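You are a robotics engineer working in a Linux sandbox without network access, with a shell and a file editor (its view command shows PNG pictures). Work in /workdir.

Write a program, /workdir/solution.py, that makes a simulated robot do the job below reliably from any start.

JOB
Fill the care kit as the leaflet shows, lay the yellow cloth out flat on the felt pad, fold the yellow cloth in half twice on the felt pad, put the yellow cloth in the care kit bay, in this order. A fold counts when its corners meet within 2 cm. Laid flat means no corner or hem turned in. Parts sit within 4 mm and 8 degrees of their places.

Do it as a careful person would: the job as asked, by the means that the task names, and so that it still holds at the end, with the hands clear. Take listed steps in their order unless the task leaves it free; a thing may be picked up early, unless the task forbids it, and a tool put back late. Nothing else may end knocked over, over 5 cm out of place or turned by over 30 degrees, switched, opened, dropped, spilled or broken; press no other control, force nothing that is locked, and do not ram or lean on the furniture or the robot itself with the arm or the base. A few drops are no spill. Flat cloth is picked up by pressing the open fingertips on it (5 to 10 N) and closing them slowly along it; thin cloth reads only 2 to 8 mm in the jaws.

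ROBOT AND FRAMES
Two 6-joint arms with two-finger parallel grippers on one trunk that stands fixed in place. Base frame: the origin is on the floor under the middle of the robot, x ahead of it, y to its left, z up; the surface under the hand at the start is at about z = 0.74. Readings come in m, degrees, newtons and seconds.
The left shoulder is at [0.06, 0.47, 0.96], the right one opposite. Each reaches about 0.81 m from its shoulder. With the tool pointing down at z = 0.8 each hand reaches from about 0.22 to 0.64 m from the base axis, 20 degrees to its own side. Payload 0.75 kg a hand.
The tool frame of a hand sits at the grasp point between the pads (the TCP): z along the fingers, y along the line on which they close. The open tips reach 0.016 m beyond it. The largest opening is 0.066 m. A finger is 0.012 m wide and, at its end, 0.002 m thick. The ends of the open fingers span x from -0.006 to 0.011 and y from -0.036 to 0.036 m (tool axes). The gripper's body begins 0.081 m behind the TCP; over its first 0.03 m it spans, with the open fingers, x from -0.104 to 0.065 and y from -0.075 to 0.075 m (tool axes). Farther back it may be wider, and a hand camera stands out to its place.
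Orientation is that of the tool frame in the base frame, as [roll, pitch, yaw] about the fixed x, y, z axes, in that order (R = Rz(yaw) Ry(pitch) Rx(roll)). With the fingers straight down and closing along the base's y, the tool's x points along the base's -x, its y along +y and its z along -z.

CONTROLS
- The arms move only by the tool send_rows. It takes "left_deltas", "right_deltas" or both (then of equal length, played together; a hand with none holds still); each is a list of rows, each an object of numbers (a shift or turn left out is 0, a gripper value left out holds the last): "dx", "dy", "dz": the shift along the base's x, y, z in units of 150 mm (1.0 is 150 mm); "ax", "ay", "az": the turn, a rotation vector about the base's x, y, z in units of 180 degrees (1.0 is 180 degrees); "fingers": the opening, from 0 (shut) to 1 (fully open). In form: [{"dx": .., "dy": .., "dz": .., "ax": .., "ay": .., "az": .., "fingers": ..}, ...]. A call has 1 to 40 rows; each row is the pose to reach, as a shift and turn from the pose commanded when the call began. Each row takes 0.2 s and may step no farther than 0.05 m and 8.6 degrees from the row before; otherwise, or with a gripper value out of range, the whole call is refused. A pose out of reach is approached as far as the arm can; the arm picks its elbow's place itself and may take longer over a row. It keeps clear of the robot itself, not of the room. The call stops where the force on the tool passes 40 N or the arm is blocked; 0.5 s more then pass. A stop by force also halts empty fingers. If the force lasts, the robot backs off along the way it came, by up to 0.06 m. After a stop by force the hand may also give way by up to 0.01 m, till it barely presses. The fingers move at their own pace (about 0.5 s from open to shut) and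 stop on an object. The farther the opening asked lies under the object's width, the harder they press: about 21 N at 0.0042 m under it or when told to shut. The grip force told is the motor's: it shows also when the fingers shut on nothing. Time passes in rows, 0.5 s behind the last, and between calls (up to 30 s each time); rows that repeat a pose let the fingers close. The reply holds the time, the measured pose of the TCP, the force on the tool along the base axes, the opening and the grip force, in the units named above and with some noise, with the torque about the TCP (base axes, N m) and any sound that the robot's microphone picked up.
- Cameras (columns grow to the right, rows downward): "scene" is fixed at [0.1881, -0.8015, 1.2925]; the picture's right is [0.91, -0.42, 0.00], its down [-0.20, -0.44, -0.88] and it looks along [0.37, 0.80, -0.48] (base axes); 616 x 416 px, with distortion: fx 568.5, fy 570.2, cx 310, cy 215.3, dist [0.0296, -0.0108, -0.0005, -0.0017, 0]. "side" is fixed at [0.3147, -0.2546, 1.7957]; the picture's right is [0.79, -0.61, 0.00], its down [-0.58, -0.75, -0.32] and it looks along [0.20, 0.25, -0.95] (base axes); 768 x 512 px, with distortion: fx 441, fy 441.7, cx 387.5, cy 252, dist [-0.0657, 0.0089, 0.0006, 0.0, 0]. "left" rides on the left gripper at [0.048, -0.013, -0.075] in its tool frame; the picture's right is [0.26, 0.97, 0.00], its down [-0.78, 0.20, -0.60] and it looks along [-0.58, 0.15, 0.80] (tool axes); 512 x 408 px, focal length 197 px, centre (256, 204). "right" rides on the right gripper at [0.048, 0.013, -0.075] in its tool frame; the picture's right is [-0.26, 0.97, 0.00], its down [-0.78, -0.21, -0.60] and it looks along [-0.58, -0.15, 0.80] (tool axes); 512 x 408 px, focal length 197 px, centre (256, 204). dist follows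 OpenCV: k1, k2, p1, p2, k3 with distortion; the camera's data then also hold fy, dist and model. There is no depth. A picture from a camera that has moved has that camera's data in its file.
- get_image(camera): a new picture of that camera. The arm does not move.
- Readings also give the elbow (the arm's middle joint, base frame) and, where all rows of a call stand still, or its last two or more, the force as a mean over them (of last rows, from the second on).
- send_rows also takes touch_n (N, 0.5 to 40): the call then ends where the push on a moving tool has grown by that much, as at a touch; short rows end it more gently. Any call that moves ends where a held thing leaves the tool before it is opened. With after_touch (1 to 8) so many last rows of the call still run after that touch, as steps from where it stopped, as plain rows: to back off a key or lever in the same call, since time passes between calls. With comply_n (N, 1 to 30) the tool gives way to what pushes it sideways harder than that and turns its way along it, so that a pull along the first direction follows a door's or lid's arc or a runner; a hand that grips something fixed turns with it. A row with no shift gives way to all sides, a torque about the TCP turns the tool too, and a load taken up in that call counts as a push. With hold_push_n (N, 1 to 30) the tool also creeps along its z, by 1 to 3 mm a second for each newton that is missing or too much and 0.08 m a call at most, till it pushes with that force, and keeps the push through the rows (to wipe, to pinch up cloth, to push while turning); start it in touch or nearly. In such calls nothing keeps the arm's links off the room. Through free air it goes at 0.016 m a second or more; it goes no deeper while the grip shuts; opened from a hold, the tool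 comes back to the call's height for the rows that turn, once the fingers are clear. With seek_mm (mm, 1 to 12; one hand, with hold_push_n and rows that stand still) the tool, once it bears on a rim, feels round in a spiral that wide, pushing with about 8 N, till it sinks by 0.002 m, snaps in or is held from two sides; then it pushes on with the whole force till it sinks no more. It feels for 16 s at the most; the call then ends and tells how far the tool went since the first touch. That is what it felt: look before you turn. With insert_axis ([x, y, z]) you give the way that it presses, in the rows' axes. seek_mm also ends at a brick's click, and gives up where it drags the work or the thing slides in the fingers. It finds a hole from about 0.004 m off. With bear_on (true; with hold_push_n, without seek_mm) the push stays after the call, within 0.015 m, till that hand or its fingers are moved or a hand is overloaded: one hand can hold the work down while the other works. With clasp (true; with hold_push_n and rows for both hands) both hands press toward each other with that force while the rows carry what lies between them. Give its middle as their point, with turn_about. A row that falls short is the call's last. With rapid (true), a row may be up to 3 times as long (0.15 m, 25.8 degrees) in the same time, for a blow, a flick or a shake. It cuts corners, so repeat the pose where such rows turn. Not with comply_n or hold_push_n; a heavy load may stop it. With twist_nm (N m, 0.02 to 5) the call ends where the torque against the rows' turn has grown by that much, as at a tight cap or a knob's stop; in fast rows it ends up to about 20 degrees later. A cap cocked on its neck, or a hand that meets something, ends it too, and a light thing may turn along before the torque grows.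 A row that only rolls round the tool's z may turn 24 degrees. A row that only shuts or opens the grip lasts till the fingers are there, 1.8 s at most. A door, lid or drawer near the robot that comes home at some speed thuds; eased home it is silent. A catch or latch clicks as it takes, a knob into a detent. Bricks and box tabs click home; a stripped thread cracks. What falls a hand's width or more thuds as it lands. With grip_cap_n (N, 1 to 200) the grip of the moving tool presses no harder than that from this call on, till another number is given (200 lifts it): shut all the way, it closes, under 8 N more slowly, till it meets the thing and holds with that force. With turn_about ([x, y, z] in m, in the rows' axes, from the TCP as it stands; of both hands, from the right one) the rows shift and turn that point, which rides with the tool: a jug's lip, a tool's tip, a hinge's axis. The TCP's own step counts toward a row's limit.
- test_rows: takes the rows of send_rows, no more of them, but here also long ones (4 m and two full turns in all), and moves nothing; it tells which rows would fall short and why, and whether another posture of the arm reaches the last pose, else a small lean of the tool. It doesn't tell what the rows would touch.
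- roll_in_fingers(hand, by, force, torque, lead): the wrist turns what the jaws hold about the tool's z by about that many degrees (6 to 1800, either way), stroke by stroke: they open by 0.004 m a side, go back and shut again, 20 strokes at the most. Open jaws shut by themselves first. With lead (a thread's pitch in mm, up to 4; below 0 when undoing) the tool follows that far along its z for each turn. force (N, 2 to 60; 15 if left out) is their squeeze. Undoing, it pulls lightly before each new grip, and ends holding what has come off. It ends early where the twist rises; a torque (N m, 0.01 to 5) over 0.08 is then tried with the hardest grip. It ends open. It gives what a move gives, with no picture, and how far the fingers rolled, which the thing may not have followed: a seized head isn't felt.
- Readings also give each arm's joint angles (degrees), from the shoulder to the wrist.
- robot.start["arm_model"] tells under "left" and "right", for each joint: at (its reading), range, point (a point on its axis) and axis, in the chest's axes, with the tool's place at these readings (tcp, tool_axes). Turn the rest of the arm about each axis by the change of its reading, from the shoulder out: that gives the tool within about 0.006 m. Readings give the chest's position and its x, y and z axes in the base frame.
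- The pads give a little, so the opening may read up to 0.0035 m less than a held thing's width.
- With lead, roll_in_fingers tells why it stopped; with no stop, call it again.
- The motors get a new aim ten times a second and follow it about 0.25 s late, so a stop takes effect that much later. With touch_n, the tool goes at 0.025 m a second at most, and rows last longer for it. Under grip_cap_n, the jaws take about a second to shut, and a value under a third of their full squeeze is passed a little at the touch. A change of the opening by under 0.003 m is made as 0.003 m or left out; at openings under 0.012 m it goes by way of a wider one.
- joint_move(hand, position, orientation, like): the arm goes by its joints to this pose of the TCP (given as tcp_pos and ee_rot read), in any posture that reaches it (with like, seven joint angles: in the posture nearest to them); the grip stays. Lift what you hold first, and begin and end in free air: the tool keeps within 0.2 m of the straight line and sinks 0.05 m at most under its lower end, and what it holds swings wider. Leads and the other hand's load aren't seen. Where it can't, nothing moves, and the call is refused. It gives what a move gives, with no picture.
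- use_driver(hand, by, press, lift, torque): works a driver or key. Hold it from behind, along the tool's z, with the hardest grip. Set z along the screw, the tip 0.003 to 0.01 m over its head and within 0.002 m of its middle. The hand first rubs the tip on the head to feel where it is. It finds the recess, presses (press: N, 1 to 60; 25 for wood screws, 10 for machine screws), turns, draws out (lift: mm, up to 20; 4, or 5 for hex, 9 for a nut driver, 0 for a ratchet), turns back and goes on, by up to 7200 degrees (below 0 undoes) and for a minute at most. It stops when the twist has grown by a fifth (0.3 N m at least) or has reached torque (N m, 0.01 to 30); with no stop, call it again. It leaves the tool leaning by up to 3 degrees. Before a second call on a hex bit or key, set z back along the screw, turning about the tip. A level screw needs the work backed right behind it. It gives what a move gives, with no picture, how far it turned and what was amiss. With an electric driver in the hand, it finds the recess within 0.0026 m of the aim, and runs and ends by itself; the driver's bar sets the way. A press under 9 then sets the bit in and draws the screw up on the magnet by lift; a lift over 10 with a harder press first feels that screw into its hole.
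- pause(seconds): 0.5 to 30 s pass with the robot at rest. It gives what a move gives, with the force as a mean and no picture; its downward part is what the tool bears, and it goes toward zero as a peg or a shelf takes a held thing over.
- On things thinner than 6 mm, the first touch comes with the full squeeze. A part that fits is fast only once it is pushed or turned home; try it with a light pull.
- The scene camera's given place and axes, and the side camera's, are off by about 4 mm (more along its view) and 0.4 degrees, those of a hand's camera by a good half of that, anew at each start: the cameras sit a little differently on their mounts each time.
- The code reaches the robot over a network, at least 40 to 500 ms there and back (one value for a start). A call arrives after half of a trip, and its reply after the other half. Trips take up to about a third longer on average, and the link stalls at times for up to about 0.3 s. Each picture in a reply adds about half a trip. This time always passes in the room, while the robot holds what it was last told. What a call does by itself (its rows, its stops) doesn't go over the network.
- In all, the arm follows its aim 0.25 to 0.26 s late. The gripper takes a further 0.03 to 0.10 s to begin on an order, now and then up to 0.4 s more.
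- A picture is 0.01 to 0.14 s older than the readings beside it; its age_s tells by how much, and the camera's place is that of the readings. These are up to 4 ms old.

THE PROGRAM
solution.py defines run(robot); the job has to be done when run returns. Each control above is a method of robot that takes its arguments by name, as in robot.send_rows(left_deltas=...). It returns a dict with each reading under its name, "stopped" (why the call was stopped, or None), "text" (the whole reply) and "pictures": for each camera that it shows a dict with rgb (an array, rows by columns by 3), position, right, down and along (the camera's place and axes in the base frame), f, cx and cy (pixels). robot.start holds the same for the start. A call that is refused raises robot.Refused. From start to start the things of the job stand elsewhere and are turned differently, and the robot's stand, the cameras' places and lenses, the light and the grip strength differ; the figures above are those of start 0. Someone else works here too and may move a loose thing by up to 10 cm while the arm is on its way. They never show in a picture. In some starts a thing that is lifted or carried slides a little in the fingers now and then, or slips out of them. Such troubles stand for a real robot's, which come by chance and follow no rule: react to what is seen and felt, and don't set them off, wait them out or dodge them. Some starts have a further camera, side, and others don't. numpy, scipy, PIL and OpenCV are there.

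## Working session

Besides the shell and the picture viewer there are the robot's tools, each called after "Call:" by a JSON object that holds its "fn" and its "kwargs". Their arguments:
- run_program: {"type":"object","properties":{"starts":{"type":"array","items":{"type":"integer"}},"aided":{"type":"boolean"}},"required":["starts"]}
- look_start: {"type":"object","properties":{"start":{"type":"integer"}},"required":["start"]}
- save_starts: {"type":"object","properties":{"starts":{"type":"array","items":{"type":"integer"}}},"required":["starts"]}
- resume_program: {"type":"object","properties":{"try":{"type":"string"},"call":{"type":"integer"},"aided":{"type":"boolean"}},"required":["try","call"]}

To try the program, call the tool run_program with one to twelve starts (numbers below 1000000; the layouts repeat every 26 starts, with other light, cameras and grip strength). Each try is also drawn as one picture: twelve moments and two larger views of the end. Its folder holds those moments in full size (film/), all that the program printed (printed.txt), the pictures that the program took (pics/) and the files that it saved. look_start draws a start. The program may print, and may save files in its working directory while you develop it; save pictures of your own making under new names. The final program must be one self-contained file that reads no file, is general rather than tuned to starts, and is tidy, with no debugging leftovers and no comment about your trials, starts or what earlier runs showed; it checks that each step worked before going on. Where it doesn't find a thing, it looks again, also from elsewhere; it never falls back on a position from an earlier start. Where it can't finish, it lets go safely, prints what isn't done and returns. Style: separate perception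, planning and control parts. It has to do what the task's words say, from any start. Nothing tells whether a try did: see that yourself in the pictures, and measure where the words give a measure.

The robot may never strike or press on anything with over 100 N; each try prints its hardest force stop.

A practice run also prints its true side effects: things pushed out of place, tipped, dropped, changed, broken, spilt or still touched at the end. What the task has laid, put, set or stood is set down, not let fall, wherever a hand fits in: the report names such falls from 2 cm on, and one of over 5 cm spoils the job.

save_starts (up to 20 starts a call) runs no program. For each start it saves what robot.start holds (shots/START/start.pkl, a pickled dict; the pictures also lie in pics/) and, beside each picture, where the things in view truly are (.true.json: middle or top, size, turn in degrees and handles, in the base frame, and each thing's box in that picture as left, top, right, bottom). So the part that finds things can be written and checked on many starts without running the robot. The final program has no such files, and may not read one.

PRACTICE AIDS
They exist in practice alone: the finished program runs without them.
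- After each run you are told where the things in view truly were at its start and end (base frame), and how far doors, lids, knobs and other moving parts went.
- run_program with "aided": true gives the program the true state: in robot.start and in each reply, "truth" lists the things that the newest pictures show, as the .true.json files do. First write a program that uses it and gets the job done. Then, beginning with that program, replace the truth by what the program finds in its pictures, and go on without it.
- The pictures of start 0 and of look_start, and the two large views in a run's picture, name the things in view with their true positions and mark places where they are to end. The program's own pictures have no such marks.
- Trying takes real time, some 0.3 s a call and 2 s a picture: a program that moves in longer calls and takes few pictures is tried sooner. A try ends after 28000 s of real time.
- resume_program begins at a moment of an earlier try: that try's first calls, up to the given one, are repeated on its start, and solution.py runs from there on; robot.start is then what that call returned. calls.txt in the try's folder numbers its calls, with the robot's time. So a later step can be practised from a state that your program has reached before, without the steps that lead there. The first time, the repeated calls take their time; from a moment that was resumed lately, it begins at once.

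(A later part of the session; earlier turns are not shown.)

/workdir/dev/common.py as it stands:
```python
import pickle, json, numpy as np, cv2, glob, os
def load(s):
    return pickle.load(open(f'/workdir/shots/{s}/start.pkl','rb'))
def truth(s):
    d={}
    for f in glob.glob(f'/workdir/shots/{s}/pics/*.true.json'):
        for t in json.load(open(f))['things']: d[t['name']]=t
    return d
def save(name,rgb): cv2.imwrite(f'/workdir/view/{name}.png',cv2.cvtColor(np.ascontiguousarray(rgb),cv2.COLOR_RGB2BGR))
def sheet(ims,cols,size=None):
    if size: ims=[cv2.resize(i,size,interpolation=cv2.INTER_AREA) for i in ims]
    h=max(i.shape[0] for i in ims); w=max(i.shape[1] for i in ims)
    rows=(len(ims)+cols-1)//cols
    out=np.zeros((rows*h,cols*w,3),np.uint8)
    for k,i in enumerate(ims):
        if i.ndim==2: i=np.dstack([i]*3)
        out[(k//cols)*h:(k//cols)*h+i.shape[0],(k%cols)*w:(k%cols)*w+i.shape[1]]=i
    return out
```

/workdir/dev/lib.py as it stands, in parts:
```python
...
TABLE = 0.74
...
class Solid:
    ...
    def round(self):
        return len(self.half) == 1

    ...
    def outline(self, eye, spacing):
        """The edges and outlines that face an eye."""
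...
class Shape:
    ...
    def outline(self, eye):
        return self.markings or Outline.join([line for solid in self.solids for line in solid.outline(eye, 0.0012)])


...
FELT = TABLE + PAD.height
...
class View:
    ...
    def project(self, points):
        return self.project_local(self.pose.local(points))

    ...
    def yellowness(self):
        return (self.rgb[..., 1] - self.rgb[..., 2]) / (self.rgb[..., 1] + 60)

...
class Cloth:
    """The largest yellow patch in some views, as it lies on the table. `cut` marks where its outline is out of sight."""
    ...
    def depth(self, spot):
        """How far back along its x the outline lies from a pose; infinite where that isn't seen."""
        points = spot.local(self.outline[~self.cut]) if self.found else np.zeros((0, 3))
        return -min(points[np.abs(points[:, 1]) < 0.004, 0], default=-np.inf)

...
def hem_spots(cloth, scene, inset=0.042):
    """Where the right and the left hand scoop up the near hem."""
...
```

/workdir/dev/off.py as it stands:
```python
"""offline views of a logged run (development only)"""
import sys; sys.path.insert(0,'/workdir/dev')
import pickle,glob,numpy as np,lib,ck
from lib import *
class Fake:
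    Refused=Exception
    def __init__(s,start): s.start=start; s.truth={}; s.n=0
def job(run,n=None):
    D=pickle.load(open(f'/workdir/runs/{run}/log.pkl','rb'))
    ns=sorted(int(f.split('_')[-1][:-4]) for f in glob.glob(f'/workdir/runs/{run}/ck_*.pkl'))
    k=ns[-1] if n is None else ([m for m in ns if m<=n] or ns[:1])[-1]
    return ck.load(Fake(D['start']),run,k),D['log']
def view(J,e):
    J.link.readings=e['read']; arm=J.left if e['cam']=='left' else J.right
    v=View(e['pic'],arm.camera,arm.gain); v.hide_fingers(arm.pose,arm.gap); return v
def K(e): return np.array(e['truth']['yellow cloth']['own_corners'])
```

```bash
cd /workdir/dev; sed -n 125,200p src/f_job.py; cat m_r.py; cat raw.py shows.py
```

```text
            for part in self.missing:
                for turn in range(24):
                    if part not in self.missing or (turn > 14 and not self.holder):
                        break
                    self.attempt(self.step, part)
                if self.holder:
                    raise Mishap(f"the {part.name} can't be put down")
            for _ in range(3):
                if np.linalg.norm(self.pulled) > 0.04:
                    self.attempt(self.push_tray_back)
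            self.attempt(self.inspect)
            if not self.missing:
                break

    def attempt(self, action, *arguments):
        try:
            action(*arguments)
        except Mishap as mishap:
            LOG("MISHAP", mishap)
            self.unsure = True
            for arm in self.arms:
                if arm.lost:
                    arm.held = None
                    LOG("  lost at", arm.pose.p.round(3))
                with suppress(Mishap):
                    if lowest(arm.pose, arm.held) < CLEAR_HEIGHT - 0.01:
                        arm.rise()

    def step(self, part):
        if self.unsure:
            self.look_around(part)
        elif self.holder:
            self.deliver(part)
        elif part.name not in self.scene.things:
            raise Mishap(f"the {part.name} is not found")
        elif (shift := plan_tray_shift(self.arms, self.missing, self.tray, self.loose)).any():
            self.shift_tray(shift)
        else:
            self.pick(part)

    # ---- looking

    def look_around(self, wanted):
        """Finds the tray and the loose things anew. A wanted part that isn't where the parts were put out is sought all over."""
        job, scene = self.job, self.scene
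        x, y, _ = job.find_tray()
        views = [job.look_at(job.right, [x + ahead, y + aside, TABLE], 0.30, turn)
                 for ahead, aside, turn in ((-0.07, -0.2, 0), (0.1, -0.15, 50), (0.15, -0.22, 0), (0.18, -0.04, 0))]
        parts = [part for part in self.missing if not (self.holder and part is wanted)]
        for part in parts:
            scene.things.pop(part.name, None)
        tidy = [part for part in parts if part.name not in self.strays]
        sticks = [part for part in tidy if part.swatch]
        if scene.find("stick block", views) and sticks:
            block = scene.things["stick block"].middle
            scene.find_sticks(sticks, [job.look_at(job.right, block, 0.2, 0, 0), job.look_at(job.right, block, 0.2, 70, 0)])
        scene.find_apart([part.name for part in tidy if not part.swatch], views)
        for part in parts:
            if part.name not in scene.things:
                scene.find(part.name, views, fallen=True)
        for arm, ahead, aside in ((job.right, 0, 0), (job.right, -0.2, -0.05), (job.right, -0.05, -0.38), (job.right, 0.2, 0),
                                  (job.left, -0.1, 0.2), (job.left, 0.1, 0.3)):
            if wanted in parts and wanted.name not in scene.things:
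                scene.find(wanted.name, [job.look_at(arm, [x + ahead, y + aside, TABLE], 0.28, turn) for turn in (0, 50)], fallen=True)
        self.unsure = False

    def look_down(self, arm):
        """Makes sure, before a hand goes down, that the things in sight have not been moved."""
        view = self.job.look(arm)
        names = [name for name, thing in self.scene.things.items()
                 if name not in ("pad", "leaflet") and self.scene.from_tray(thing.middle) > 0]
        moved = [name for name in names if self.scene.misses(view, name)] + ["tray"] * (view.registered["tray"] is False)
        if moved:
            raise Mishap(f"the {moved[0]} is no longer where it was")

    def inspect(self):
import sys; sys.path.insert(0,'/workdir/dev')
from cz import *
def snap():
    r=STATE['r']; t=r.tag; r.tag='snap'; r.get_image(camera='scene'); r.tag=t; LOG('  snap',[(tip_of(a.pose)*1000).round().tolist() for a in STATE['J'].arms],(corners()*1000).round().astype(int).tolist(),r.last['left_finger_gap'],r.last['right_finger_gap'])
lib.SNAP=snap
def body(J,W,r):
    STATE['J']=J; W.stage=0; W.fold_once(W.look(W.around,.4)); ck.save(J,r); 
    c=W.look(W.around,.3)
    if c.folds()==1:
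        W.fold_again(c); W.look(W.around,.3).folds()
run=main(body,[('102_start0',143),('102_start13',133),('102_start5',157),('102_start6',221),('102_start4',192)])
"""raw pictures by call number or tag: raw.py run sel,sel cols [width]"""
import sys; from common import *
runs=sorted(glob.glob('/workdir/runs/*'))[-1:] if sys.argv[1]=='last' else sum([sorted(glob.glob(f"/workdir/runs/{r}"+("" if "start" in r else "*"))) for r in sys.argv[1].split(',')],[])
w=int(sys.argv[4]) if len(sys.argv)>4 else 400; ims=[]
for r in runs:
  for e in pickle.load(open(r+'/log.pkl','rb'))['log']:
    if str(e['n']) in sys.argv[2].split(',') or e['tag'] in sys.argv[2].split(','):
        im=e['pic']['rgb']
        if os.environ.get('CROP'): im=eval('im['+os.environ['CROP']+']')
        im=cv2.resize(im,(w,w*im.shape[0]//im.shape[1]),interpolation=cv2.INTER_AREA); cv2.putText(im,f"{os.path.basename(r).replace('start','')} {e['n']} {e['cam']} {e['tag']}",(4,14),0,.45,(255,0,0),1); ims.append(im)
h=max(i.shape[0] for i in ims); ims=[np.pad(i,((0,h-i.shape[0]),(0,0),(0,0))) for i in ims]
b=sheet(ims,int(sys.argv[3]))
if os.environ.get('ADD'):
    a=cv2.imread('/workdir/view/a.png')[...,::-1]; b=np.vstack([np.pad(i,((0,0),(0,max(a.shape[1],b.shape[1])-i.shape[1]),(0,0))) for i in (a,b)])
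save('a',b)
"""shows.py run_start[:from-to],... cols [size]"""
import glob,cv2,sys
from common import save,sheet
ims=[]; size=int(sys.argv[3]) if len(sys.argv)>3 else 200
for a in sys.argv[1].split(','):
    run,_,rng=a.partition(':'); lo,hi=map(int,rng.split('-')) if rng else (0,9999)
    for f in sorted(glob.glob(f"/workdir/runs/{run.replace('_','_start')}/show_*.png")):
        if lo<=int(f[-8:-4])<=hi:
            im=cv2.resize(cv2.imread(f)[...,::-1].copy(),(size,size),interpolation=cv2.INTER_AREA); cv2.putText(im,run,(2,size-4),0,.45,(255,255,255),1); ims.append(im)
print(len(ims)); save('a',sheet(ims,int(sys.argv[2])))
```

```bash
cd /workdir/dev; ls ../runs/113_start68 | head -50 | tr '\n' ' '; tail -45 ../runs/113_start68/printed.txt | cut -c1-260
```

```text
calls.txt ck_1007.pkl ck_1018.pkl ck_1029.pkl ck_1040.pkl ck_1051.pkl ck_1053.pkl ck_106.pkl ck_119.pkl ck_127.pkl ck_138.pkl ck_149.pkl ck_160.pkl ck_171.pkl ck_182.pkl ck_193.pkl ck_204.pkl ck_215.pkl ck_226.pkl ck_237.pkl ck_248.pkl ck_25.pkl ck_259.pkl ck_270.pkl ck_281.pkl ck_292.pkl ck_303.pkl ck_314.pkl ck_325.pkl ck_336.pkl ck_347.pkl ck_358.pkl ck_369.pkl ck_380.pkl ck_391.pkl ck_402.pkl ck_413.pkl ck_424.pkl ck_435.pkl ck_446.pkl ck_457.pkl ck_468.pkl ck_479.pkl ck_490.pkl ck_501.pkl ck_512.pkl ck_523.pkl ck_534.pkl ck_545.pkl ck_556.pkl missing False stage 0 False
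time up
real 1665 sim 1331.3 calls 1053 pics 363
```

```bash
cd /workdir/dev; ls -la ../runs/113_start68 | grep -v "ck_\|show_"; sed -n 1,5p ../runs/113_start68/printed.txt | cut -c1-200; grep -n "fold_once" -A14 ../runs/113_start68/*.txt | head -50 | cut -c1-250
```

```text
total 236972
drwxr-xr-x   4 agent agent     12288 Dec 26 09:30 .
drwxr-xr-x 206 agent agent     12288 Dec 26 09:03 ..
-rw-r--r--   1 agent agent     23398 Jan  1  1970 calls.txt
drwxr-xr-x   2 agent agent      4096 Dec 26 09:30 film
-rw-r--r--   1 agent agent   1552045 Jan  1  1970 film.png
-rw-r--r--   1 agent agent 232693965 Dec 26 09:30 log.pkl
-rw-r--r--   1 agent agent     35877 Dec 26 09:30 log.txt
drwxr-xr-x   2 agent agent     28672 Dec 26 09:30 pics
-rw-r--r--   1 agent agent        77 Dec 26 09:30 printed.txt
-rw-r--r--   1 agent agent       607 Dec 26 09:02 solution.py
missing False stage 0 False
time up
real 1665 sim 1331.3 calls 1053 pics 363
../runs/113_start68/log.txt:42:[123] t=213 fold_once
../runs/113_start68/log.txt-43-  choose 3.8 [[57.0, 66.0, 48.0, 28.0, 29.0, -41.0], [23.0, 30.0, 111.0, -7.0, 39.0, -69.0]]
../runs/113_start68/log.txt-44-MISHAP the cloth is no longer where it was
../runs/113_start68/log.txt-45-[126] t=217 put_down
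../runs/113_start68/log.txt-46-ck 127
../runs/113_start68/log.txt-47-shape 0.977 [283. 277.] [276, 276, 272, 271] 0.98 [0.4, 0.4, 0.4, 0.4] [[1, -6], [2, -9], [4, -9], [3, -4]] (0.98, [[0, 0, 0], [269, -27, -6], [241, -302, -6], [-31, -266, -4]], [268, 270, 274, 276, 384, 386])
../runs/113_start68/log.txt:48:[134] t=226 fold_once
../runs/113_start68/log.txt-49-  choose 3.8 [[57.0, 66.0, 47.0, 27.0, 29.0, -41.0], [23.0, 30.0, 111.0, -7.0, 39.0, -69.0]]
../runs/113_start68/log.txt-50-MISHAP the cloth is no longer where it was
../runs/113_start68/log.txt-51-[137] t=230 put_down
../runs/113_start68/log.txt-52-ck 138
../runs/113_start68/log.txt-53-shape 0.976 [282. 277.] [276, 276, 271, 271] 0.98 [0.3, 0.5, 0.3, 0.3] [[1, -7], [2, -8], [4, -9], [3, -3]] (0.98, [[0, 0, 0], [269, -27, -6], [241, -302, -6], [-31, -266, -4]], [268, 270, 274, 276, 384, 386])
../runs/113_start68/log.txt:54:[145] t=240 fold_once
../runs/113_start68/log.txt-55-  choose 3.8 [[57.0, 66.0, 47.0, 27.0, 29.0, -41.0], [23.0, 30.0, 111.0, -7.0, 39.0, -69.0]]
../runs/113_start68/log.txt-56-MISHAP the cloth is no longer where it was
../runs/113_start68/log.txt-57-[148] t=244 put_down
../runs/113_start68/log.txt-58-ck 149
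../runs/113_start68/log.txt-59-shape 0.975 [282. 277.] [275, 276, 270, 271] 0.98 [0.4, 0.5, 0.3, 0.5] [[1, -6], [2, -8], [2, -8], [3, -3]] (0.98, [[0, 0, 0], [269, -27, -6], [241, -302, -6], [-31, -266, -4]], [268, 270, 274, 276, 384, 386])
../runs/113_start68/log.txt:60:[156] t=253 fold_once
../runs/113_start68/log.txt-61-  choose 3.8 [[57.0, 66.0, 47.0, 27.0, 29.0, -41.0], [23.0, 30.0, 111.0, -7.0, 39.0, -69.0]]
../runs/113_start68/log.txt-62-MISHAP the cloth is no longer where it was
../runs/113_start68/log.txt-63-[159] t=258 put_down
../runs/113_start68/log.txt-64-ck 160
../runs/113_start68/log.txt-65-shape 0.974 [282. 277.] [275, 276, 271, 270] 0.98 [0.4, 0.4, 0.4, 0.4] [[2, -6], [2, -8], [4, -9], [3, -4]] (0.98, [[0, 0, 0], [269, -27, -6], [241, -302, -6], [-31, -266, -4]], [268, 270, 274, 276, 384, 386])
../runs/113_start68/log.txt:66:[167] t=266 fold_once
../runs/113_start68/log.txt-67-  choose 3.8 [[57.0, 66.0, 47.0, 27.0, 29.0, -41.0], [23.0, 30.0, 111.0, -7.0, 39.0, -69.0]]
../runs/113_start68/log.txt-68-MISHAP the cloth is no longer where it was
../runs/113_start68/log.txt-69-[170] t=271 put_down
../runs/113_start68/log.txt-70-ck 171
../runs/113_start68/log.txt-71-shape 0.975 [282. 277.] [275, 276, 271, 271] 0.98 [0.3, 0.4, 0.3, 0.3] [[1, -7], [2, -8], [4, -8], [4, -4]] (0.98, [[0, 0, 0], [269, -27, -6], [241, -302, -6], [-31, -266, -4]], [268, 270, 274, 276, 384, 386])
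../runs/113_start68/log.txt:72:[178] t=279 fold_once
../runs/113_start68/log.txt-73-  choose 3.8 [[57.0, 66.0, 47.0, 27.0, 29.0, -41.0], [23.0, 30.0, 111.0, -7.0, 39.0, -69.0]]
../runs/113_start68/log.txt-74-MISHAP the cloth is no longer where it was
../runs/113_start68/log.txt-75-[181] t=284 put_down
../runs/113_start68/log.txt-76-ck 182
../runs/113_start68/log.txt-77-shape 0.974 [282. 277.] [275, 276, 271, 271] 0.98 [0.4, 0.5, 0.4, 0.3] [[2, -6], [2, -8], [4, -8], [4, -4]] (0.98, [[0, 0, 0], [269, -27, -6], [241, -302, -6], [-31, -266, -4]], [268, 270, 274, 276, 384, 386])
../runs/113_start68/log.txt:78:[189] t=292 fold_once
../runs/113_start68/log.txt-79-  choose 3.8 [[57.0, 66.0, 47.0, 27.0, 29.0, -41.0], [23.0, 30.0, 111.0, -7.0, 39.0, -69.0]]
../runs/113_start68/log.txt-80-MISHAP the cloth is no longer where it was
../runs/113_start68/log.txt-81-[192] t=296 put_down
../runs/113_start68/log.txt-82-ck 193
../runs/113_start68/log.txt-83-shape 0.976 [282. 277.] [275, 276, 270, 271] 0.98 [0.3, 0.4, 0.2, 0.4] [[1, -7], [2, -8], [4, -8], [4, -3]] (0.98, [[0, 0, 0], [269, -27, -6], [241, -302, -6], [-31, -266, -4]], [268, 270, 274, 276, 384, 386])
../runs/113_start68/log.txt:84:[200] t=306 fold_once
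../runs/113_start68/log.txt-85-  choose 3.8 [[57.0, 66.0, 47.0, 27.0, 29.0, -41.0], [23.0, 30.0, 111.0, -7.0, 39.0, -69.0]]
../runs/113_start68/log.txt-86-MISHAP the cloth is no longer where it was
../runs/113_start68/log.txt-87-[203] t=310 put_down
../runs/113_start68/log.txt-88-ck 204
../runs/113_start68/log.txt-89-shape 0.975 [282. 277.] [275, 277, 271, 271] 0.98 [0.3, 0.5, 0.3, 0.4] [[1, -6], [2, -8], [4, -8], [4, -4]] (0.98, [[0, 0, 0], [269, -27, -6], [241, -302, -6], [-31, -266, -4]], [268, 270, 274, 276, 384, 386])
../runs/113_start68/log.txt:90:[211] t=319 fold_once
../runs/113_start68/log.txt-91-  choose 3.8 [[57.0, 66.0, 47.0, 27.0, 29.0, -41.0], [23.0, 30.0, 111.0, -7.0, 39.0, -69.0]]
```

```bash
cd /workdir/dev; cat > o_c.py <<'E'
from off import *
from common import save,sheet
ims=[]
for run in ('113_start68','113_start60','113_start65'):
    D=pickle.load(open(f'/workdir/runs/{run}/log.pkl','rb'))['log']
    e=next(e for e in D if e['tag']=='fold_once' and e['cam']=='right')
    J,L=job(run,e['n']+4)
    i=[k for k,x in enumerate(L) if x['n']==e['n']][0]
    big=Cloth([view(J,L[i-1])],J.scene); seen=Cloth([view(J,L[i])],J.scene)
    sp=hem_spots(big,J.scene)[0]
    s=seen.outline[~seen.cut][::4]
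    print(run,e['n'],L[i-1]['cam'],len(s),np.percentile(cdist(s,big.outline[::4]).min(1),[30,50,70,90]).round(3),seen.depth(sp), [ (np.round((k.point-K(e)[np.argmin(np.linalg.norm(K(e)-k.point,axis=1))])*1000),round(k.flaw,1)) for k in seen.corners])
    im=e['pic']['rgb'].copy(); v=view(J,L[i])
    for p in v.project(s+[0,0,FELT-TABLE+.002]): cv2.circle(im,tuple(map(int,p)),1,(255,0,0),-1)
    for p in v.project(big.outline[::4]+[0,0,FELT-TABLE+.002]): cv2.circle(im,tuple(np.clip(p,-1e4,1e4).astype(int).tolist()),1,(0,0,255),-1)
    ims.append(im)
save('a',sheet(ims,3))
E
PYTHONPATH=.:$PYTHONPATH python o_c.py
```

```text
113_start68 126 left 235 [0.012 0.025 0.037 0.05 ] 0.30174536813981123 [(array([ -10., -114.,   -4.]), np.float64(1.0)), (array([-13., -96.,  -4.]), np.float64(0.7)), (array([ -3., -60.,  -4.]), np.float64(0.9)), (array([-19., -49.,  -4.]), np.float64(4.2)), (array([ 54., -12., -10.]), np.float64(2.8)), (array([  4.,   6., -10.]), np.float64(0.9))]
113_start60 488 left 211 [0.001 0.004 0.012 0.021] 0.0209921237689662 [(array([26., 53., -5.]), np.float64(0.8)), (array([ -12., -131.,   -4.]), np.float64(2.0)), (array([-98.,  12.,  -4.]), np.float64(3.9)), (array([-133.,    6.,   -4.]), np.float64(4.1)), (array([ 76., -26., -15.]), np.float64(3.3)), (array([ 67., -26., -15.]), np.float64(1.7)), (array([ 67.,  -2., -15.]), np.float64(1.2))]
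113_start65 144 left 137 [0.002 0.002 0.004 0.009] 0.019284946096903954 [(array([58.,  7., -9.]), np.float64(1.8)), (array([ 8., -1., -9.]), np.float64(1.2))]
```

View /workdir/view/a.png

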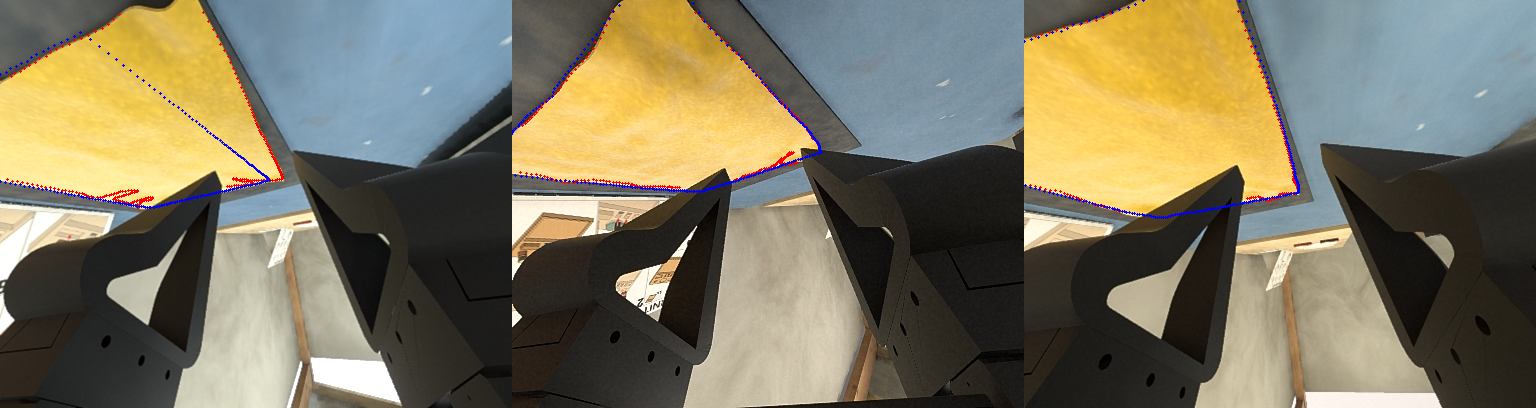

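```bash
cd /workdir/dev; sed -n 1,175p src/c_perception.py
```

```text
# ======================================================================================
# Perception: pictures, and the fitting of shapes to their colours and edges
# ======================================================================================

RANDOM = np.random.default_rng(0)
ODD_COLOUR = 0.05      # the density of colours that no material explains


def camera_pose(picture):
    axes = np.array([picture["right"], picture["down"], picture["along"]]).T
    return Pose(Rotation.from_matrix(axes).as_matrix(), np.array(picture["position"], float))


def sample(image, pixels):
    """An image's values at fractional pixels of any shape; zero outside it."""
    flat = pixels.reshape(-1, 2).astype(np.float32)
    padded = np.vstack([flat, np.zeros((-len(flat) % 1000, 2), np.float32)]).reshape(-1, 1000, 2)
    values = cv2.remap(image, padded, None, cv2.INTER_LINEAR)
    return values.reshape(padded.size // 2, -1)[:len(flat)].reshape(pixels.shape[:-1] + image.shape[2:])


def table_gain(rgb):
    """How much brighter than TABLE_COLOUR the table shows in a picture, by channel."""
    colours = rgb[::2, ::2].reshape(-1, 3).astype(float)
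    blue = colours[(colours[:, 2] > 1.22 * colours[:, 0]) & (colours[:, 1] > colours[:, 0]) & (colours[:, 2] > 80)]
    return np.median(blue, axis=0) / TABLE_COLOUR if len(blue) > 500 else np.ones(3)


class View:
    """A picture with the camera's pose, in colours that are evened out by the gain."""

    def __init__(self, picture, pose, gain):
        self.pose = pose
        self.focal = np.array([picture["f"], picture.get("fy", picture["f"])])
        self.centre = np.array([picture["cx"], picture["cy"]]) - 0.5
        rgb = np.ascontiguousarray(picture["rgb"])
        if "dist" in picture:
            matrix = np.vstack([np.c_[np.diag(self.focal), self.centre], UP])
            rgb = cv2.undistort(rgb, matrix, np.array(picture["dist"], float))
        self.rgb = (rgb / gain).astype(np.float32)
        self.clear = np.zeros(rgb.shape[:2], np.float32)
        self.clear[2:-2, 2:-2] = 1
        self._likelihoods = {}
        self.expect([])

    def project(self, points):
        return self.project_local(self.pose.local(points))

    def project_local(self, points):
        return points[..., :2] / np.maximum(points[..., 2:], 0.004) * self.focal + self.centre

    def rays(self, pixels):
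        flat = (np.asarray(pixels) - self.centre) / self.focal
        return np.concatenate([flat, np.ones_like(flat[..., :1])], -1) @ self.pose.R.T

    def on_level(self, pixels, height):
        rays = self.rays(pixels)
        return self.pose.p + rays * (height - self.pose.p[2]) / np.minimum(rays[..., 2:], -1e-3)

    def paint(self, image, points, value, margin=0):
        """Fills the picture of the convex hull of points."""
        local = self.pose.local(points)
        ahead, behind = local[local[:, 2] > 0.004], local[local[:, 2] <= 0.004]
        if len(ahead):
            a, b = ahead[:, None], behind[None]
            crossings = (a + (b - a) * (a[..., 2:] - 0.004) / (a[..., 2:] - b[..., 2:])).reshape(-1, 3)
            pixels = self.project_local(np.vstack([ahead, crossings]))
            hull = cv2.convexHull(np.round(pixels).astype(np.int32))
            cv2.fillConvexPoly(image, hull, value)
            if margin:
                cv2.polylines(image, [hull], True, value, 2 * margin)

    def hide_fingers(self, tool, gap):
        for piece, side in itertools.product(FINGER, (1, -1)):
            self.paint(self.clear, tool.apply((piece + [0, gap / 2, 0]) * [1, side, 1]), 0, margin=2)

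    def hide_arm(self, hand):
        _, joints, _, _ = hand.kin.chain(hand.posture)
        cube = np.array(list(itertools.product((-1, 1), repeat=3)))
        for ends in (joints[1:3], joints[2:4]):
            self.paint(self.clear, (ends[:, None] + 1.3 * FOREARM_RADIUS * cube).reshape(-1, 3), 0)
        for box in GRIPPER:
            self.paint(self.clear, hand.pose.apply(box.mean(0) + cube * (np.ptp(box, axis=0) / 2 + 0.01)), 0)
        self.hide_fingers(hand.pose, hand.gap)

    def yellowness(self):
        return (self.rgb[..., 1] - self.rgb[..., 2]) / (self.rgb[..., 1] + 60)

    def likelihood(self, material):
        if material not in self._likelihoods:
            logs = np.log(cv2.GaussianBlur(self.rgb, (0, 0), 0.6) + 8)
            tone = np.dstack([logs[..., 0] - logs[..., 1], logs[..., 2] - logs[..., 1], np.log(self.rgb.mean(2) + 8)])
            mean, spread = np.array(MATERIALS[material], np.float32)
            misfit = (((tone - mean) / spread) ** 2).sum(2)
            self._likelihoods[material] = (1 + misfit / 7) ** -5 / (14 * spread.prod()) + np.float32(ODD_COLOUR)
        return self._likelihoods[material]

    def expect(self, grounds, covers=()):
        """Tells what lies behind a thing that is looked for, and what may stand before it."""
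        self.grounds, self.covers = list(grounds), list(covers)
        self._evidence = {}

    def table_top(self):
        """The pixels within the outline of the bare table."""
        bare = cv2.morphologyEx((self.likelihood("table") > 40).astype(np.uint8), cv2.MORPH_OPEN, np.ones((7, 7)))
        _, labels, stats, centres = cv2.connectedComponentsWithStats(bare)
        spots = self.on_level(centres, TABLE)[:, :2]
        inside = np.all((spots > WORK_AREA[0]) & (spots < WORK_AREA[1]), axis=1)
        keep = (stats[:, cv2.CC_STAT_AREA] > 300) & inside
        keep[1 + np.argmax(np.r_[stats[1:, cv2.CC_STAT_AREA], -1]):][:1] = True
        pixels, top = cv2.findNonZero(bare * keep[labels]), np.zeros_like(self.clear)
        return top if pixels is None else cv2.fillConvexPoly(top, cv2.convexHull(pixels), 1)

    def evidence(self, material):
        """By pixel, how much better a material explains the colour than what is expected there."""
        if "ground" not in self._evidence:
            ground, known = self.likelihood("table"), self.table_top()
            for thing in self.grounds:
                area = np.zeros_like(known)
                self.paint(area, thing.pose.apply(thing.shape.corners), 1, margin=1)
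                ground = np.where(area > 0, np.maximum(ground, self.likelihood(thing.shape.solids[0].material)), ground)
                known = np.maximum(known, area)
            for thing in self.covers:
                self.paint(known, thing.pose.apply(thing.shape.corners), 0)
            self.known, self._evidence["ground"] = known * self.clear, ground
        if material not in self._evidence:
            odds = np.log(self.likelihood(material) / self._evidence["ground"])
            self._evidence[material] = np.dstack([np.clip(odds, -3, 5) * self.known, self.known])
        return self._evidence[material]

    def sees(self, points, things):
        """Which points are neither behind the fingers nor behind one of the things."""
        seen = (sample(self.clear, self.project(points)) > 0.99) & (self.pose.local(points)[:, 2] > 0.02)
        rays, lengths = unit(self.pose.p - points), np.linalg.norm(self.pose.p - points, axis=1)
        for thing in things:
            nearest = ((thing.middle - points) * rays).sum(1)
            near = seen & (np.linalg.norm(points + nearest[:, None] * rays - thing.middle, axis=1) < thing.shape.extent)
            ends = np.clip(nearest[near, None] + [-thing.shape.extent, thing.shape.extent], 0.003, lengths[near, None])
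            sight = points[near, None] + np.linspace(*ends.T, 24, axis=1)[..., None] * rays[near, None]
            seen[near] = thing.distance(sight).min(1, initial=1) > -0.0004
        return seen


def colour_match(view, shape, R, p, thin=1):
    """For many poses: the summed evidence for the shape, and the pixels that it was seen in."""
    total = np.zeros((len(p), 2))
    turned = (view.pose.R.T @ R).astype(np.float32).swapaxes(-1, -2)
    origin = view.pose.local(p).astype(np.float32)[:, None]
    for material, points, faces in shape.skin:
        local = points[::thin].astype(np.float32) @ turned + origin
        facing = -(local * (faces[::thin].astype(np.float32) @ turned)).sum(-1)
        area = np.maximum(facing, 0) / np.maximum(local[..., 2], 0.03) ** 3 * view.focal.prod() * thin
        total += np.einsum("ij,ijk->ik", area, sample(view.evidence(material), view.project_local(local)))
    return total.T


def colour_score(views, shape, R, p, thin=1):
    """For many poses: the mean evidence in each view, summed. A view that shows little counts for less."""
    score = 0
    for view in views:
        evidence, pixels = colour_match(view, shape, R, p, thin)
        distance = np.linalg.norm(p + R[..., 2] * shape.height / 2 - view.pose.p, axis=-1)
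        whole = view.focal.prod() * shape.radius * (shape.radius + shape.height) / np.maximum(distance, 0.05) ** 2
        score = score + evidence / (pixels + 0.3 * whole + 20)
    return score


def climb(score, pose, basis, rounds=10, count=200):
    """Cross-entropy search for the nudge of a pose, within about `basis`, that scores best."""
    size = basis.shape[1]
    mean, spread = np.zeros(size), np.eye(size)
    for turn in range(rounds):
        draws = RANDOM.multivariate_normal(mean, spread, count)
```

```bash
cd /workdir/dev; cat > o_c2.py <<'E'
from off import *
from common import save,sheet
ims=[]
for run in ('113_start68','113_start60','113_start65'):
    D=pickle.load(open(f'/workdir/runs/{run}/log.pkl','rb'))['log']
    e=next(e for e in D if e['tag']=='fold_once' and e['cam']=='right')
    J,L=job(run,e['n']+4)
    v=view(J,e); y=v.yellowness(); print(J.right.gain, e['pic']['rgb'][190,130],y[190,130],e['pic']['rgb'][100,130],y[100,130])
    ims.append(cv2.applyColorMap(np.clip((y+.1)/.7*255,0,255).astype(np.uint8),cv2.COLORMAP_JET)[...,::-1]*v.clear[...,None].astype(np.uint8))
save('a',sheet(ims,3))
E
PYTHONPATH=.:$PYTHONPATH python o_c2.py
```

```text
[1.11666667 1.12666667 1.10227273] [254 241 163] 0.24106517 [243 205  79] 0.45580223
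[0.90833333 0.88       0.83522727] [105  98  91] 0.014071027 [251 200  77] 0.47022304
[1.14166667 1.08666667 0.99431818] [254 229 143] 0.24717437 [251 202  72] 0.46150044
```

View /workdir/view/a.png

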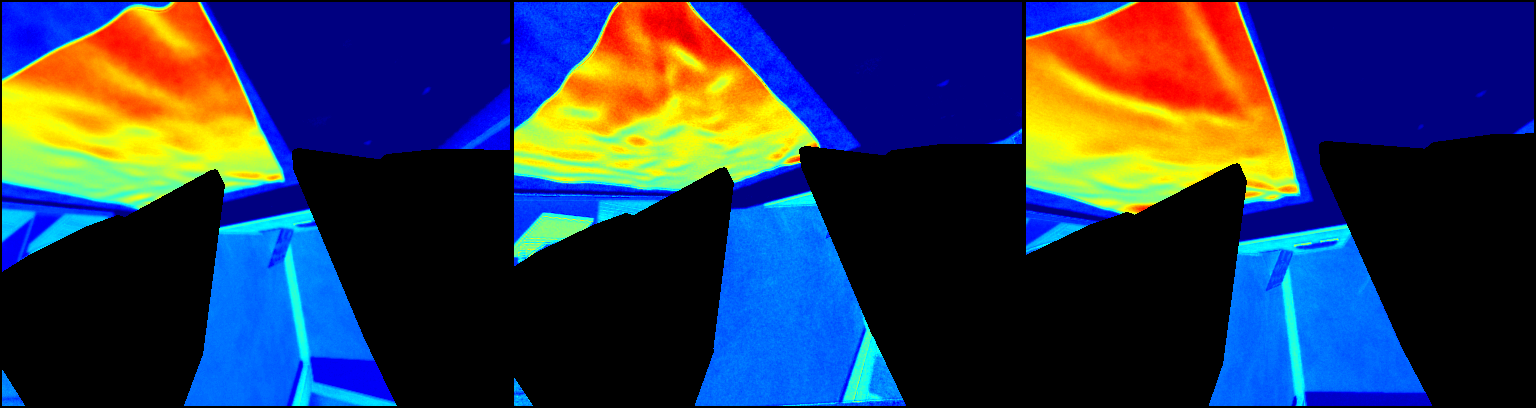

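```bash
cd /workdir/dev; grep -n "MATERIALS = " -A22 src/b_models.py; cat > o_c3.py <<'E'
from off import *
from common import save,sheet
ims=[]
def y2(v): return (v.rgb[..., 1] - v.rgb[..., 2]) / (np.minimum(v.rgb[..., 1],150) + 60)
for run,tag in (('113_start68','fold_once'),('113_start60','fold_once'),('113_start57','stow'),('113_start70','take_neighbour')):
    D=pickle.load(open(f'/workdir/runs/{run}/log.pkl','rb'))['log']
    es=[e for e in D if e['tag']==tag and e['cam'] in ('left','right')]
    J,L=job(run,es[0]['n']+4)
    for e in es[:1]+es[3:4]:
        v=view(J,e); im=np.clip(v.rgb,0,255).astype(np.uint8).copy()
        a,b=v.yellowness()>.22,y2(v)>.22
        im[b&~a]=(255,0,255); im[(y2(v)>.28)&(v.yellowness()<.28)&~a]=(0,255,0)
        ims.append(im)
save('a',sheet(ims,4))
E
PYTHONPATH=.:$PYTHONPATH python o_c3.py
```

```text
12:MATERIALS = {
13-    "table": ([-0.20, 0.15, 5.02], [0.030, 0.022, 0.20]),
14-    "felt": ([-0.02, -0.01, 4.70], [0.028, 0.028, 0.15]),
15-    "wood": ([0.20, -0.31, 5.12], [0.080, 0.075, 0.33]),
16-    "cork": ([0.18, -0.32, 5.00], [0.055, 0.080, 0.36]),
17-    "paper": ([0.00, -0.03, 5.42], [0.030, 0.040, 0.17]),
18-    "label": ([0.00, -0.03, 5.00], [0.035, 0.035, 0.42]),
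19-    "cloth": ([0.19, -0.91, 5.02], [0.055, 0.200, 0.25]),
20-    "amber": ([0.44, -0.48, 4.33], [0.170, 0.300, 0.32]),
21-    "black": ([-0.03, -0.04, 3.92], [0.055, 0.062, 0.42]),
22-    "lid": ([-0.38, -0.16, 4.62], [0.110, 0.060, 0.28]),
23-    "steel": ([-0.11, 0.06, 4.62], [0.080, 0.070, 0.25]),
24-    "handle": ([0.40, -0.28, 4.28], [0.110, 0.160, 0.25]),
25-    "brass": ([0.15, -0.55, 4.50], [0.080, 0.180, 0.20]),
26-    "bristle": ([0.06, -0.22, 5.16], [0.050, 0.090, 0.28]),
27-    "green": ([-0.22, -0.20, 4.85], [0.045, 0.035, 0.30]),
28-    "cream": ([0.05, -0.26, 5.20], [0.045, 0.095, 0.32]),
29-    "orange": ([0.47, -0.64, 4.72], [0.095, 0.150, 0.38]),
30-    "red": ([0.76, -0.18, 4.42], [0.140, 0.085, 0.38]),
31-}
32-
33-
34-@dataclass
```

View /workdir/view/a.png

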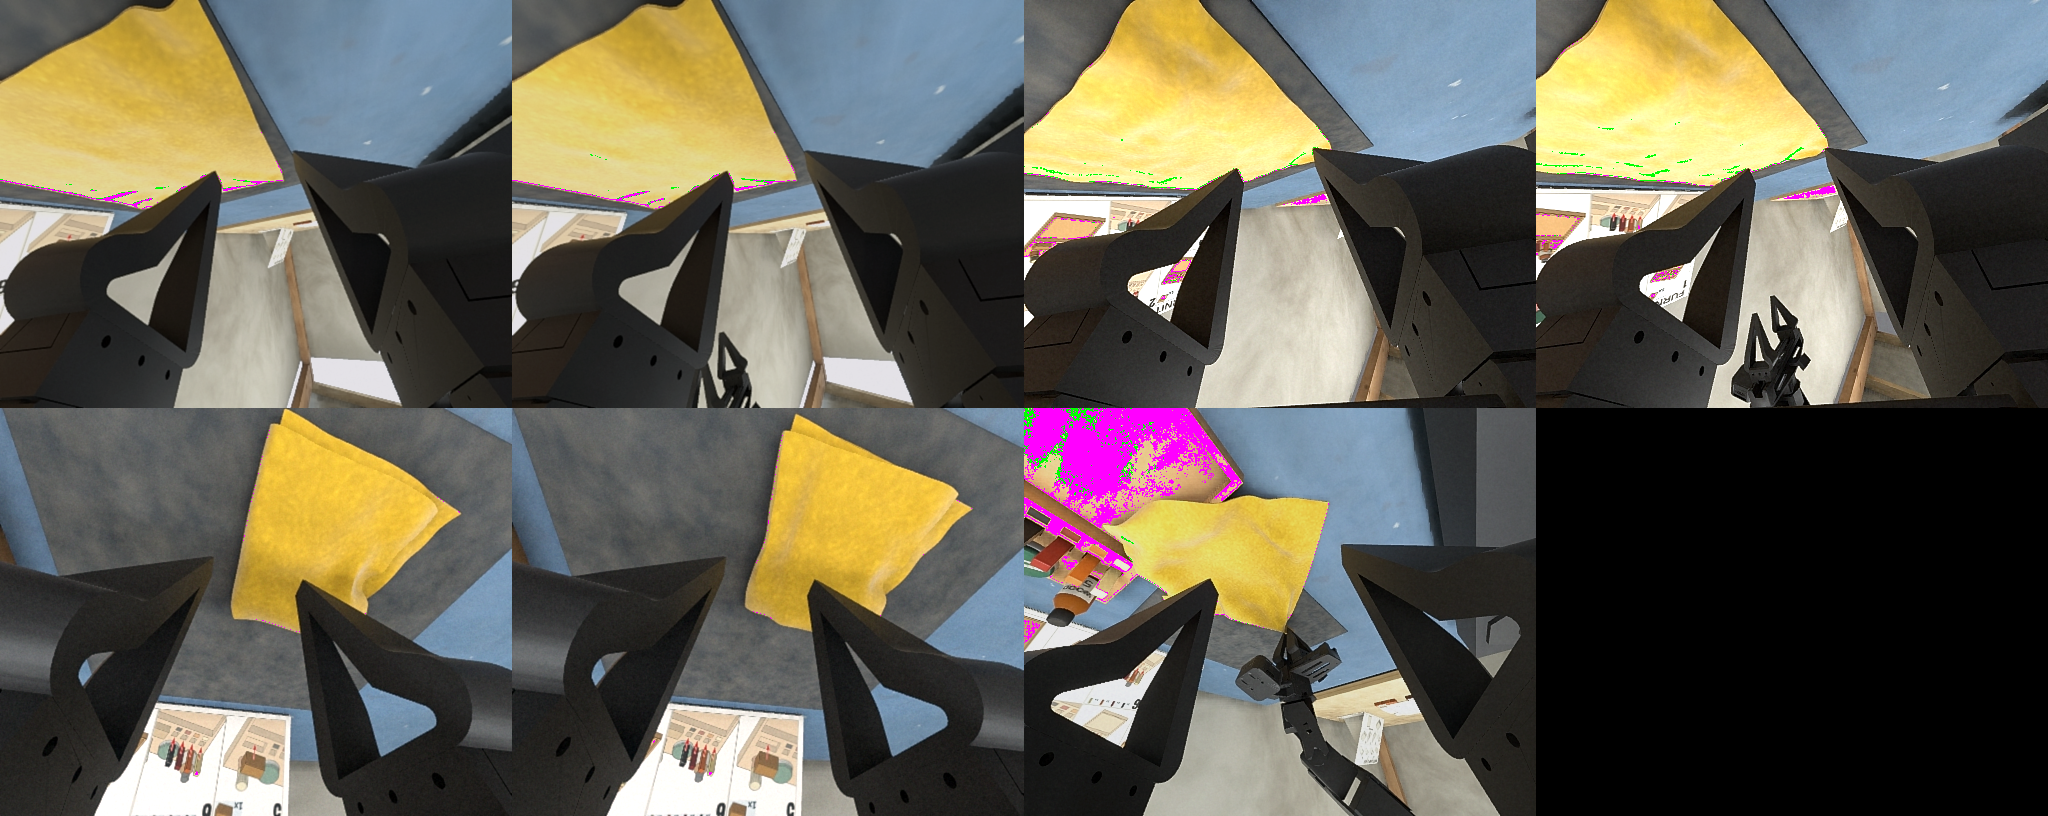

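```bash
cd /workdir/runs; for s in 65 57 58 60; do echo == $s; grep -n "fold_again" -B12 -A16 113_start$s/log.txt | head -48 | cut -c1-250; done
```

```text
== 65
58-   reg left tray r0 sup 0.52 n 69 chi 1.2
59-  scoop left -3 [-3.4 -2.7  1.5] gap 0.0032
60-  lifted 0.002
61-lane [0.457 0.185 0.743] 0 0.0
62-[157] t=310 lower_hem
63-  below ([13.0, 126.0, -3.0], 0.4, [4, -3, -4], [2, -3, -4])
64-   reg left tray r0 sup 0.75 n 38 chi 0.9
65-  below ([34.0, -163.0, -3.0], 1.3, [11, -18, -4], [-2, -4, -4])
66-  leave [[-1.0, -0.0, 1.0], [1.0, -0.0, -0.0]]
67-  snap [[481.0, 266.0, 751.0], [489.0, 82.0, 750.0]] [[479, 40, 744], [465, 314, 744], [460, 290, 746], [482, 54, 763]] 0.002 0.0024
68-ck 170
69-shape 0.513 [146. 290.] [141, 293, 135, 281] 0.95 [0.6, 0.7, 0.7, 1.2] [[1, -6], [134, -9], [140, 15], [6, 0]] (0.51, [[0, 0, 0], [-11, 275, 0], [-18, 260, 6], [8, 7, 17]], [18, 20, 255, 261, 269, 275])
70:[176] t=343 fold_again
71-  choose 1.3 [[49.0, 65.0, 42.0, -23.0, 61.0, 60.0]]
72-  scoop left 2 [-2.4 -2.5  5.5] gap 0.0015
73-  lifted 0.0015
74-  scoop left 2 [3.1 2.1 5. ] gap 0.0019
75-  lifted 0.0019
76-  scoop left 5 [-0.7  2.7  4.8] gap 0.0019
77-  lifted 0.0019
78-MISHAP the edge of the cloth can't be taken up
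79-[203] t=388 put_down
80-ck 204
81-shape 0.516 [146. 291.] [134, 293, 121, 283] 0.95 [0.5, 0.4, 0.7, 2.6] [[3, -5], [132, -7], [132, 11], [12, -1]] (0.5, [[0, 0, 0], [-10, 276, 0], [-23, 259, 6], [-4, -3, 3]], [6, 22, 260, 263, 276, 279])
82:[209] t=395 fold_again
83-  choose 1.4 [[50.0, 66.0, 41.0, -23.0, 61.0, 61.0]]
84-   reg left tray r0 sup 0.74 n 81 chi 0.6
85-  scoop left 5 [-0.4  2.7  5.4] gap 0.0024
86-  lifted 0.0024
87-  leave [[1.0, 0.0, 0.0]]
88-  snap [[513.0, 290.0, 754.0], [379.0, -472.0, 983.0]] [[427, 136, 748], [466, 312, 744], [447, 292, 749], [477, 293, 785]] 0.002 0.0143
89-ck 225
90-shape 0.333 [161. 223.] [171, 133, 125, 229] 0.73 [0.8, 1.6, 0.6, 0.7] [[24, -36], [175, 45], [128, -14], [3, 1]] (0.33, [[0, 0, 0], [39, 176, -4], [20, 156, 1], [41, 191, 4]], [17, 28, 41, 157, 180, 195])
91-  choose 0.1 [[22.0, 47.0, 75.0, -2.0, 59.0, -64.0]]
92-   reg left tray r0 sup 0.69 n 133 chi 1.1
93-  pinch left None [50, -17, -15] [1.0, -1.0, 4.0] gap 0.0083
94-[235] t=447 take_lowest
95-lane [ 0.3  -0.02  0.74] 82 0.3
96-  tip [ 0.06 -0.03  0.  ] 1.8 0.3
97-  choose 1.4 [[60.0, 53.0, 70.0, 17.0, 32.0, -32.0]]
98-  pinch right 1.5 [-17, -32, -1] [8.0, -5.0, 3.0] gap 0.007
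== 57
120-  lifted 0.0024
121-lane [0.405 0.182 0.743] -1 0.0
122-[331] t=622 lower_hem
123-  below ([21.0, 110.0, -3.0], 0.4, [-4, -3, -17], [-16, -12, -17])
124-  below ([35.0, -165.0, -3.0], 1.0, [-2, -18, -10], [-8, 3, -10])
125-[337] t=640 lower_hem
126-  below ([27.0, 124.0, -3.0], 0.5, [-2, -3, -14], [-9, -10, -14])
127-  below ([22.0, -149.0, -3.0], 0.5, [0, -5, -7], [-2, -1, -7])
128-  leave [[0.0, 0.0, 1.0], [-1.0, -0.0, -1.0]]
129-  snap [[438.0, 264.0, 751.0], [435.0, 73.0, 749.0]] [[426, 37, 748], [420, 48, 759], [426, 300, 752], [434, 309, 754]] 0.0019 0.0024
130-ck 350
131-shape 0.461 [145. 279.] [135, 262, 131, 279] 0.89 [0.4, 0.6, 1.5, 0.8] [[-4, -7], [132, -8], [133, -19], [4, -2]] (0.44, [[0, 0, 0], [-4, 2, 5], [2, 264, 2], [10, 273, 5]], [7, 12, 262, 264, 271, 273])
132:[356] t=669 fold_again
133-  choose 0.2 [[50.0, 63.0, 45.0, -9.0, 68.0, 51.0]]
134-  scoop left 2 [-0.4 -0.3  2.9] gap 0.0077
135-  lifted 0.0024
136-  leave [[-1.0, 1.0, 0.0]]
137-  snap [[475.0, 278.0, 754.0], [380.0, -470.0, 982.0]] [[435, 298, 769], [435, 310, 776], [422, 305, 751], [434, 309, 753]] 0.0026 0.0144
138-ck 369
139-shape 0.246 [146. 147.] [145, 131, 120, 144] 0.9 [0.7, 0.8, 0.9, 0.4] [[-17, -130], [128, -128], [111, -7], [3, 8]] (0.24, [[0, 0, 0], [-3, 15, 2], [-5, 6, -7], [7, 11, -5]], [10, 13, 13, 13, 14, 15])
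140-[372] t=694 stow
141-  stow left [[0.002, 0.293, 0.017], [-0.0, 0.14, 0.035], [0.0, 0.1, 0.045], [0.0, 0.02, 0.04], [0.0, -0.042, 0.025], [0.0, -0.042, 0.013]]
142-  choose 0.0 [[36.0, 49.0, 71.0, -3.0, 61.0, 38.0]]
143-  scoop left -3 [-2.5 -7.7  2.7] gap 0.0038
144-  lifted 0.0038
145-  no way {'left': array([ 0.46 , -0.139,  0.759])}
146-MISHAP the cloth can't be carried there
147-[380] t=707 put_down
148-ck 383
== 58
82-  lifted 0.0026
83-   reg left tray r0 sup 0.31 n 20 chi 1.4
84-  scoop left 1 [ 0.6 -3.   2.6] gap 0.0024
85-  lifted 0.0019
86-lane [0.401 0.137 0.743] 0 0.0
87-[235] t=468 lower_hem
88-  below ([6.0, 122.0, -3.0], 0.3, [-6, 1, -10], [-4, 4, -10])
89-  below ([24.0, -162.0, -3.0], 0.3, [-5, -12, -9], [-7, -4, -9])
90-  leave [[-1.0, -1.0, 0.0], [-1.0, 1.0, 1.0]]
91-  snap [[423.0, 212.0, 750.0], [432.0, 34.0, 751.0]] [[430, -14, 746], [431, 3, 746], [417, 248, 761], [413, 258, 751]] 0.0019 0.0026
92-ck 248
93-shape 0.501 [143. 289.] [140, 288, 131, 276] 0.95 [0.6, 0.6, 1.1, 0.6] [[-4, -1], [136, 8], [125, 23], [-4, 3]] (0.49, [[0, 0, 0], [-4, 11, -1], [-23, 264, 3], [-18, 272, 3]], [9, 12, 254, 261, 265, 273])
94:[254] t=498 fold_again
95-  choose 1.9 [[56.0, 65.0, 43.0, -26.0, 60.0, 65.0]]
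96-   reg left tray r0 sup 0.78 n 43 chi 1.2
97-  scoop left 1 [-0.5 -0.3  5.7] gap 0.0024
98-  lifted 0.0022
99-  leave [[-1.0, -0.0, 0.0]]
100-  snap [[459.0, 243.0, 754.0], [380.0, -471.0, 982.0]] [[374, 86, 743], [419, 254, 765], [408, 254, 748], [412, 259, 748]] 0.0022 0.0146
101-ck 268
102-shape 0.343 [189. 209.] [164, 140, 133, 211] 0.68 [1.1, 1.8, 0.7, 0.5] [[43, -36], [138, -118], [124, 22], [-4, 2]] (0.34, [[0, 0, 0], [42, 170, 10], [34, 168, 5], [38, 173, 4]], [6, 8, 10, 171, 175, 177])
103-  choose 0.0 [[35.0, 39.0, 92.0, -0.0, 49.0, 39.0]]
104-  pinch left None [0, -36, -21] [-0.0, -2.0, 4.0] gap 0.0022
105-[278] t=542 take_lowest
106-lane [ 0.3  -0.02  0.74] 82 0.3
107-  tip [0.07 0.01 0.  ] 1.3 0.2
108-  choose 1.0 [[65.0, 54.0, 67.0, -1.0, 36.0, 3.0]]
109-  pinch right 1.0 [-24, -16, -1] [9.0, -5.0, 1.0] gap 0.0026
110-[293] t=575 take_apex
== 60
```

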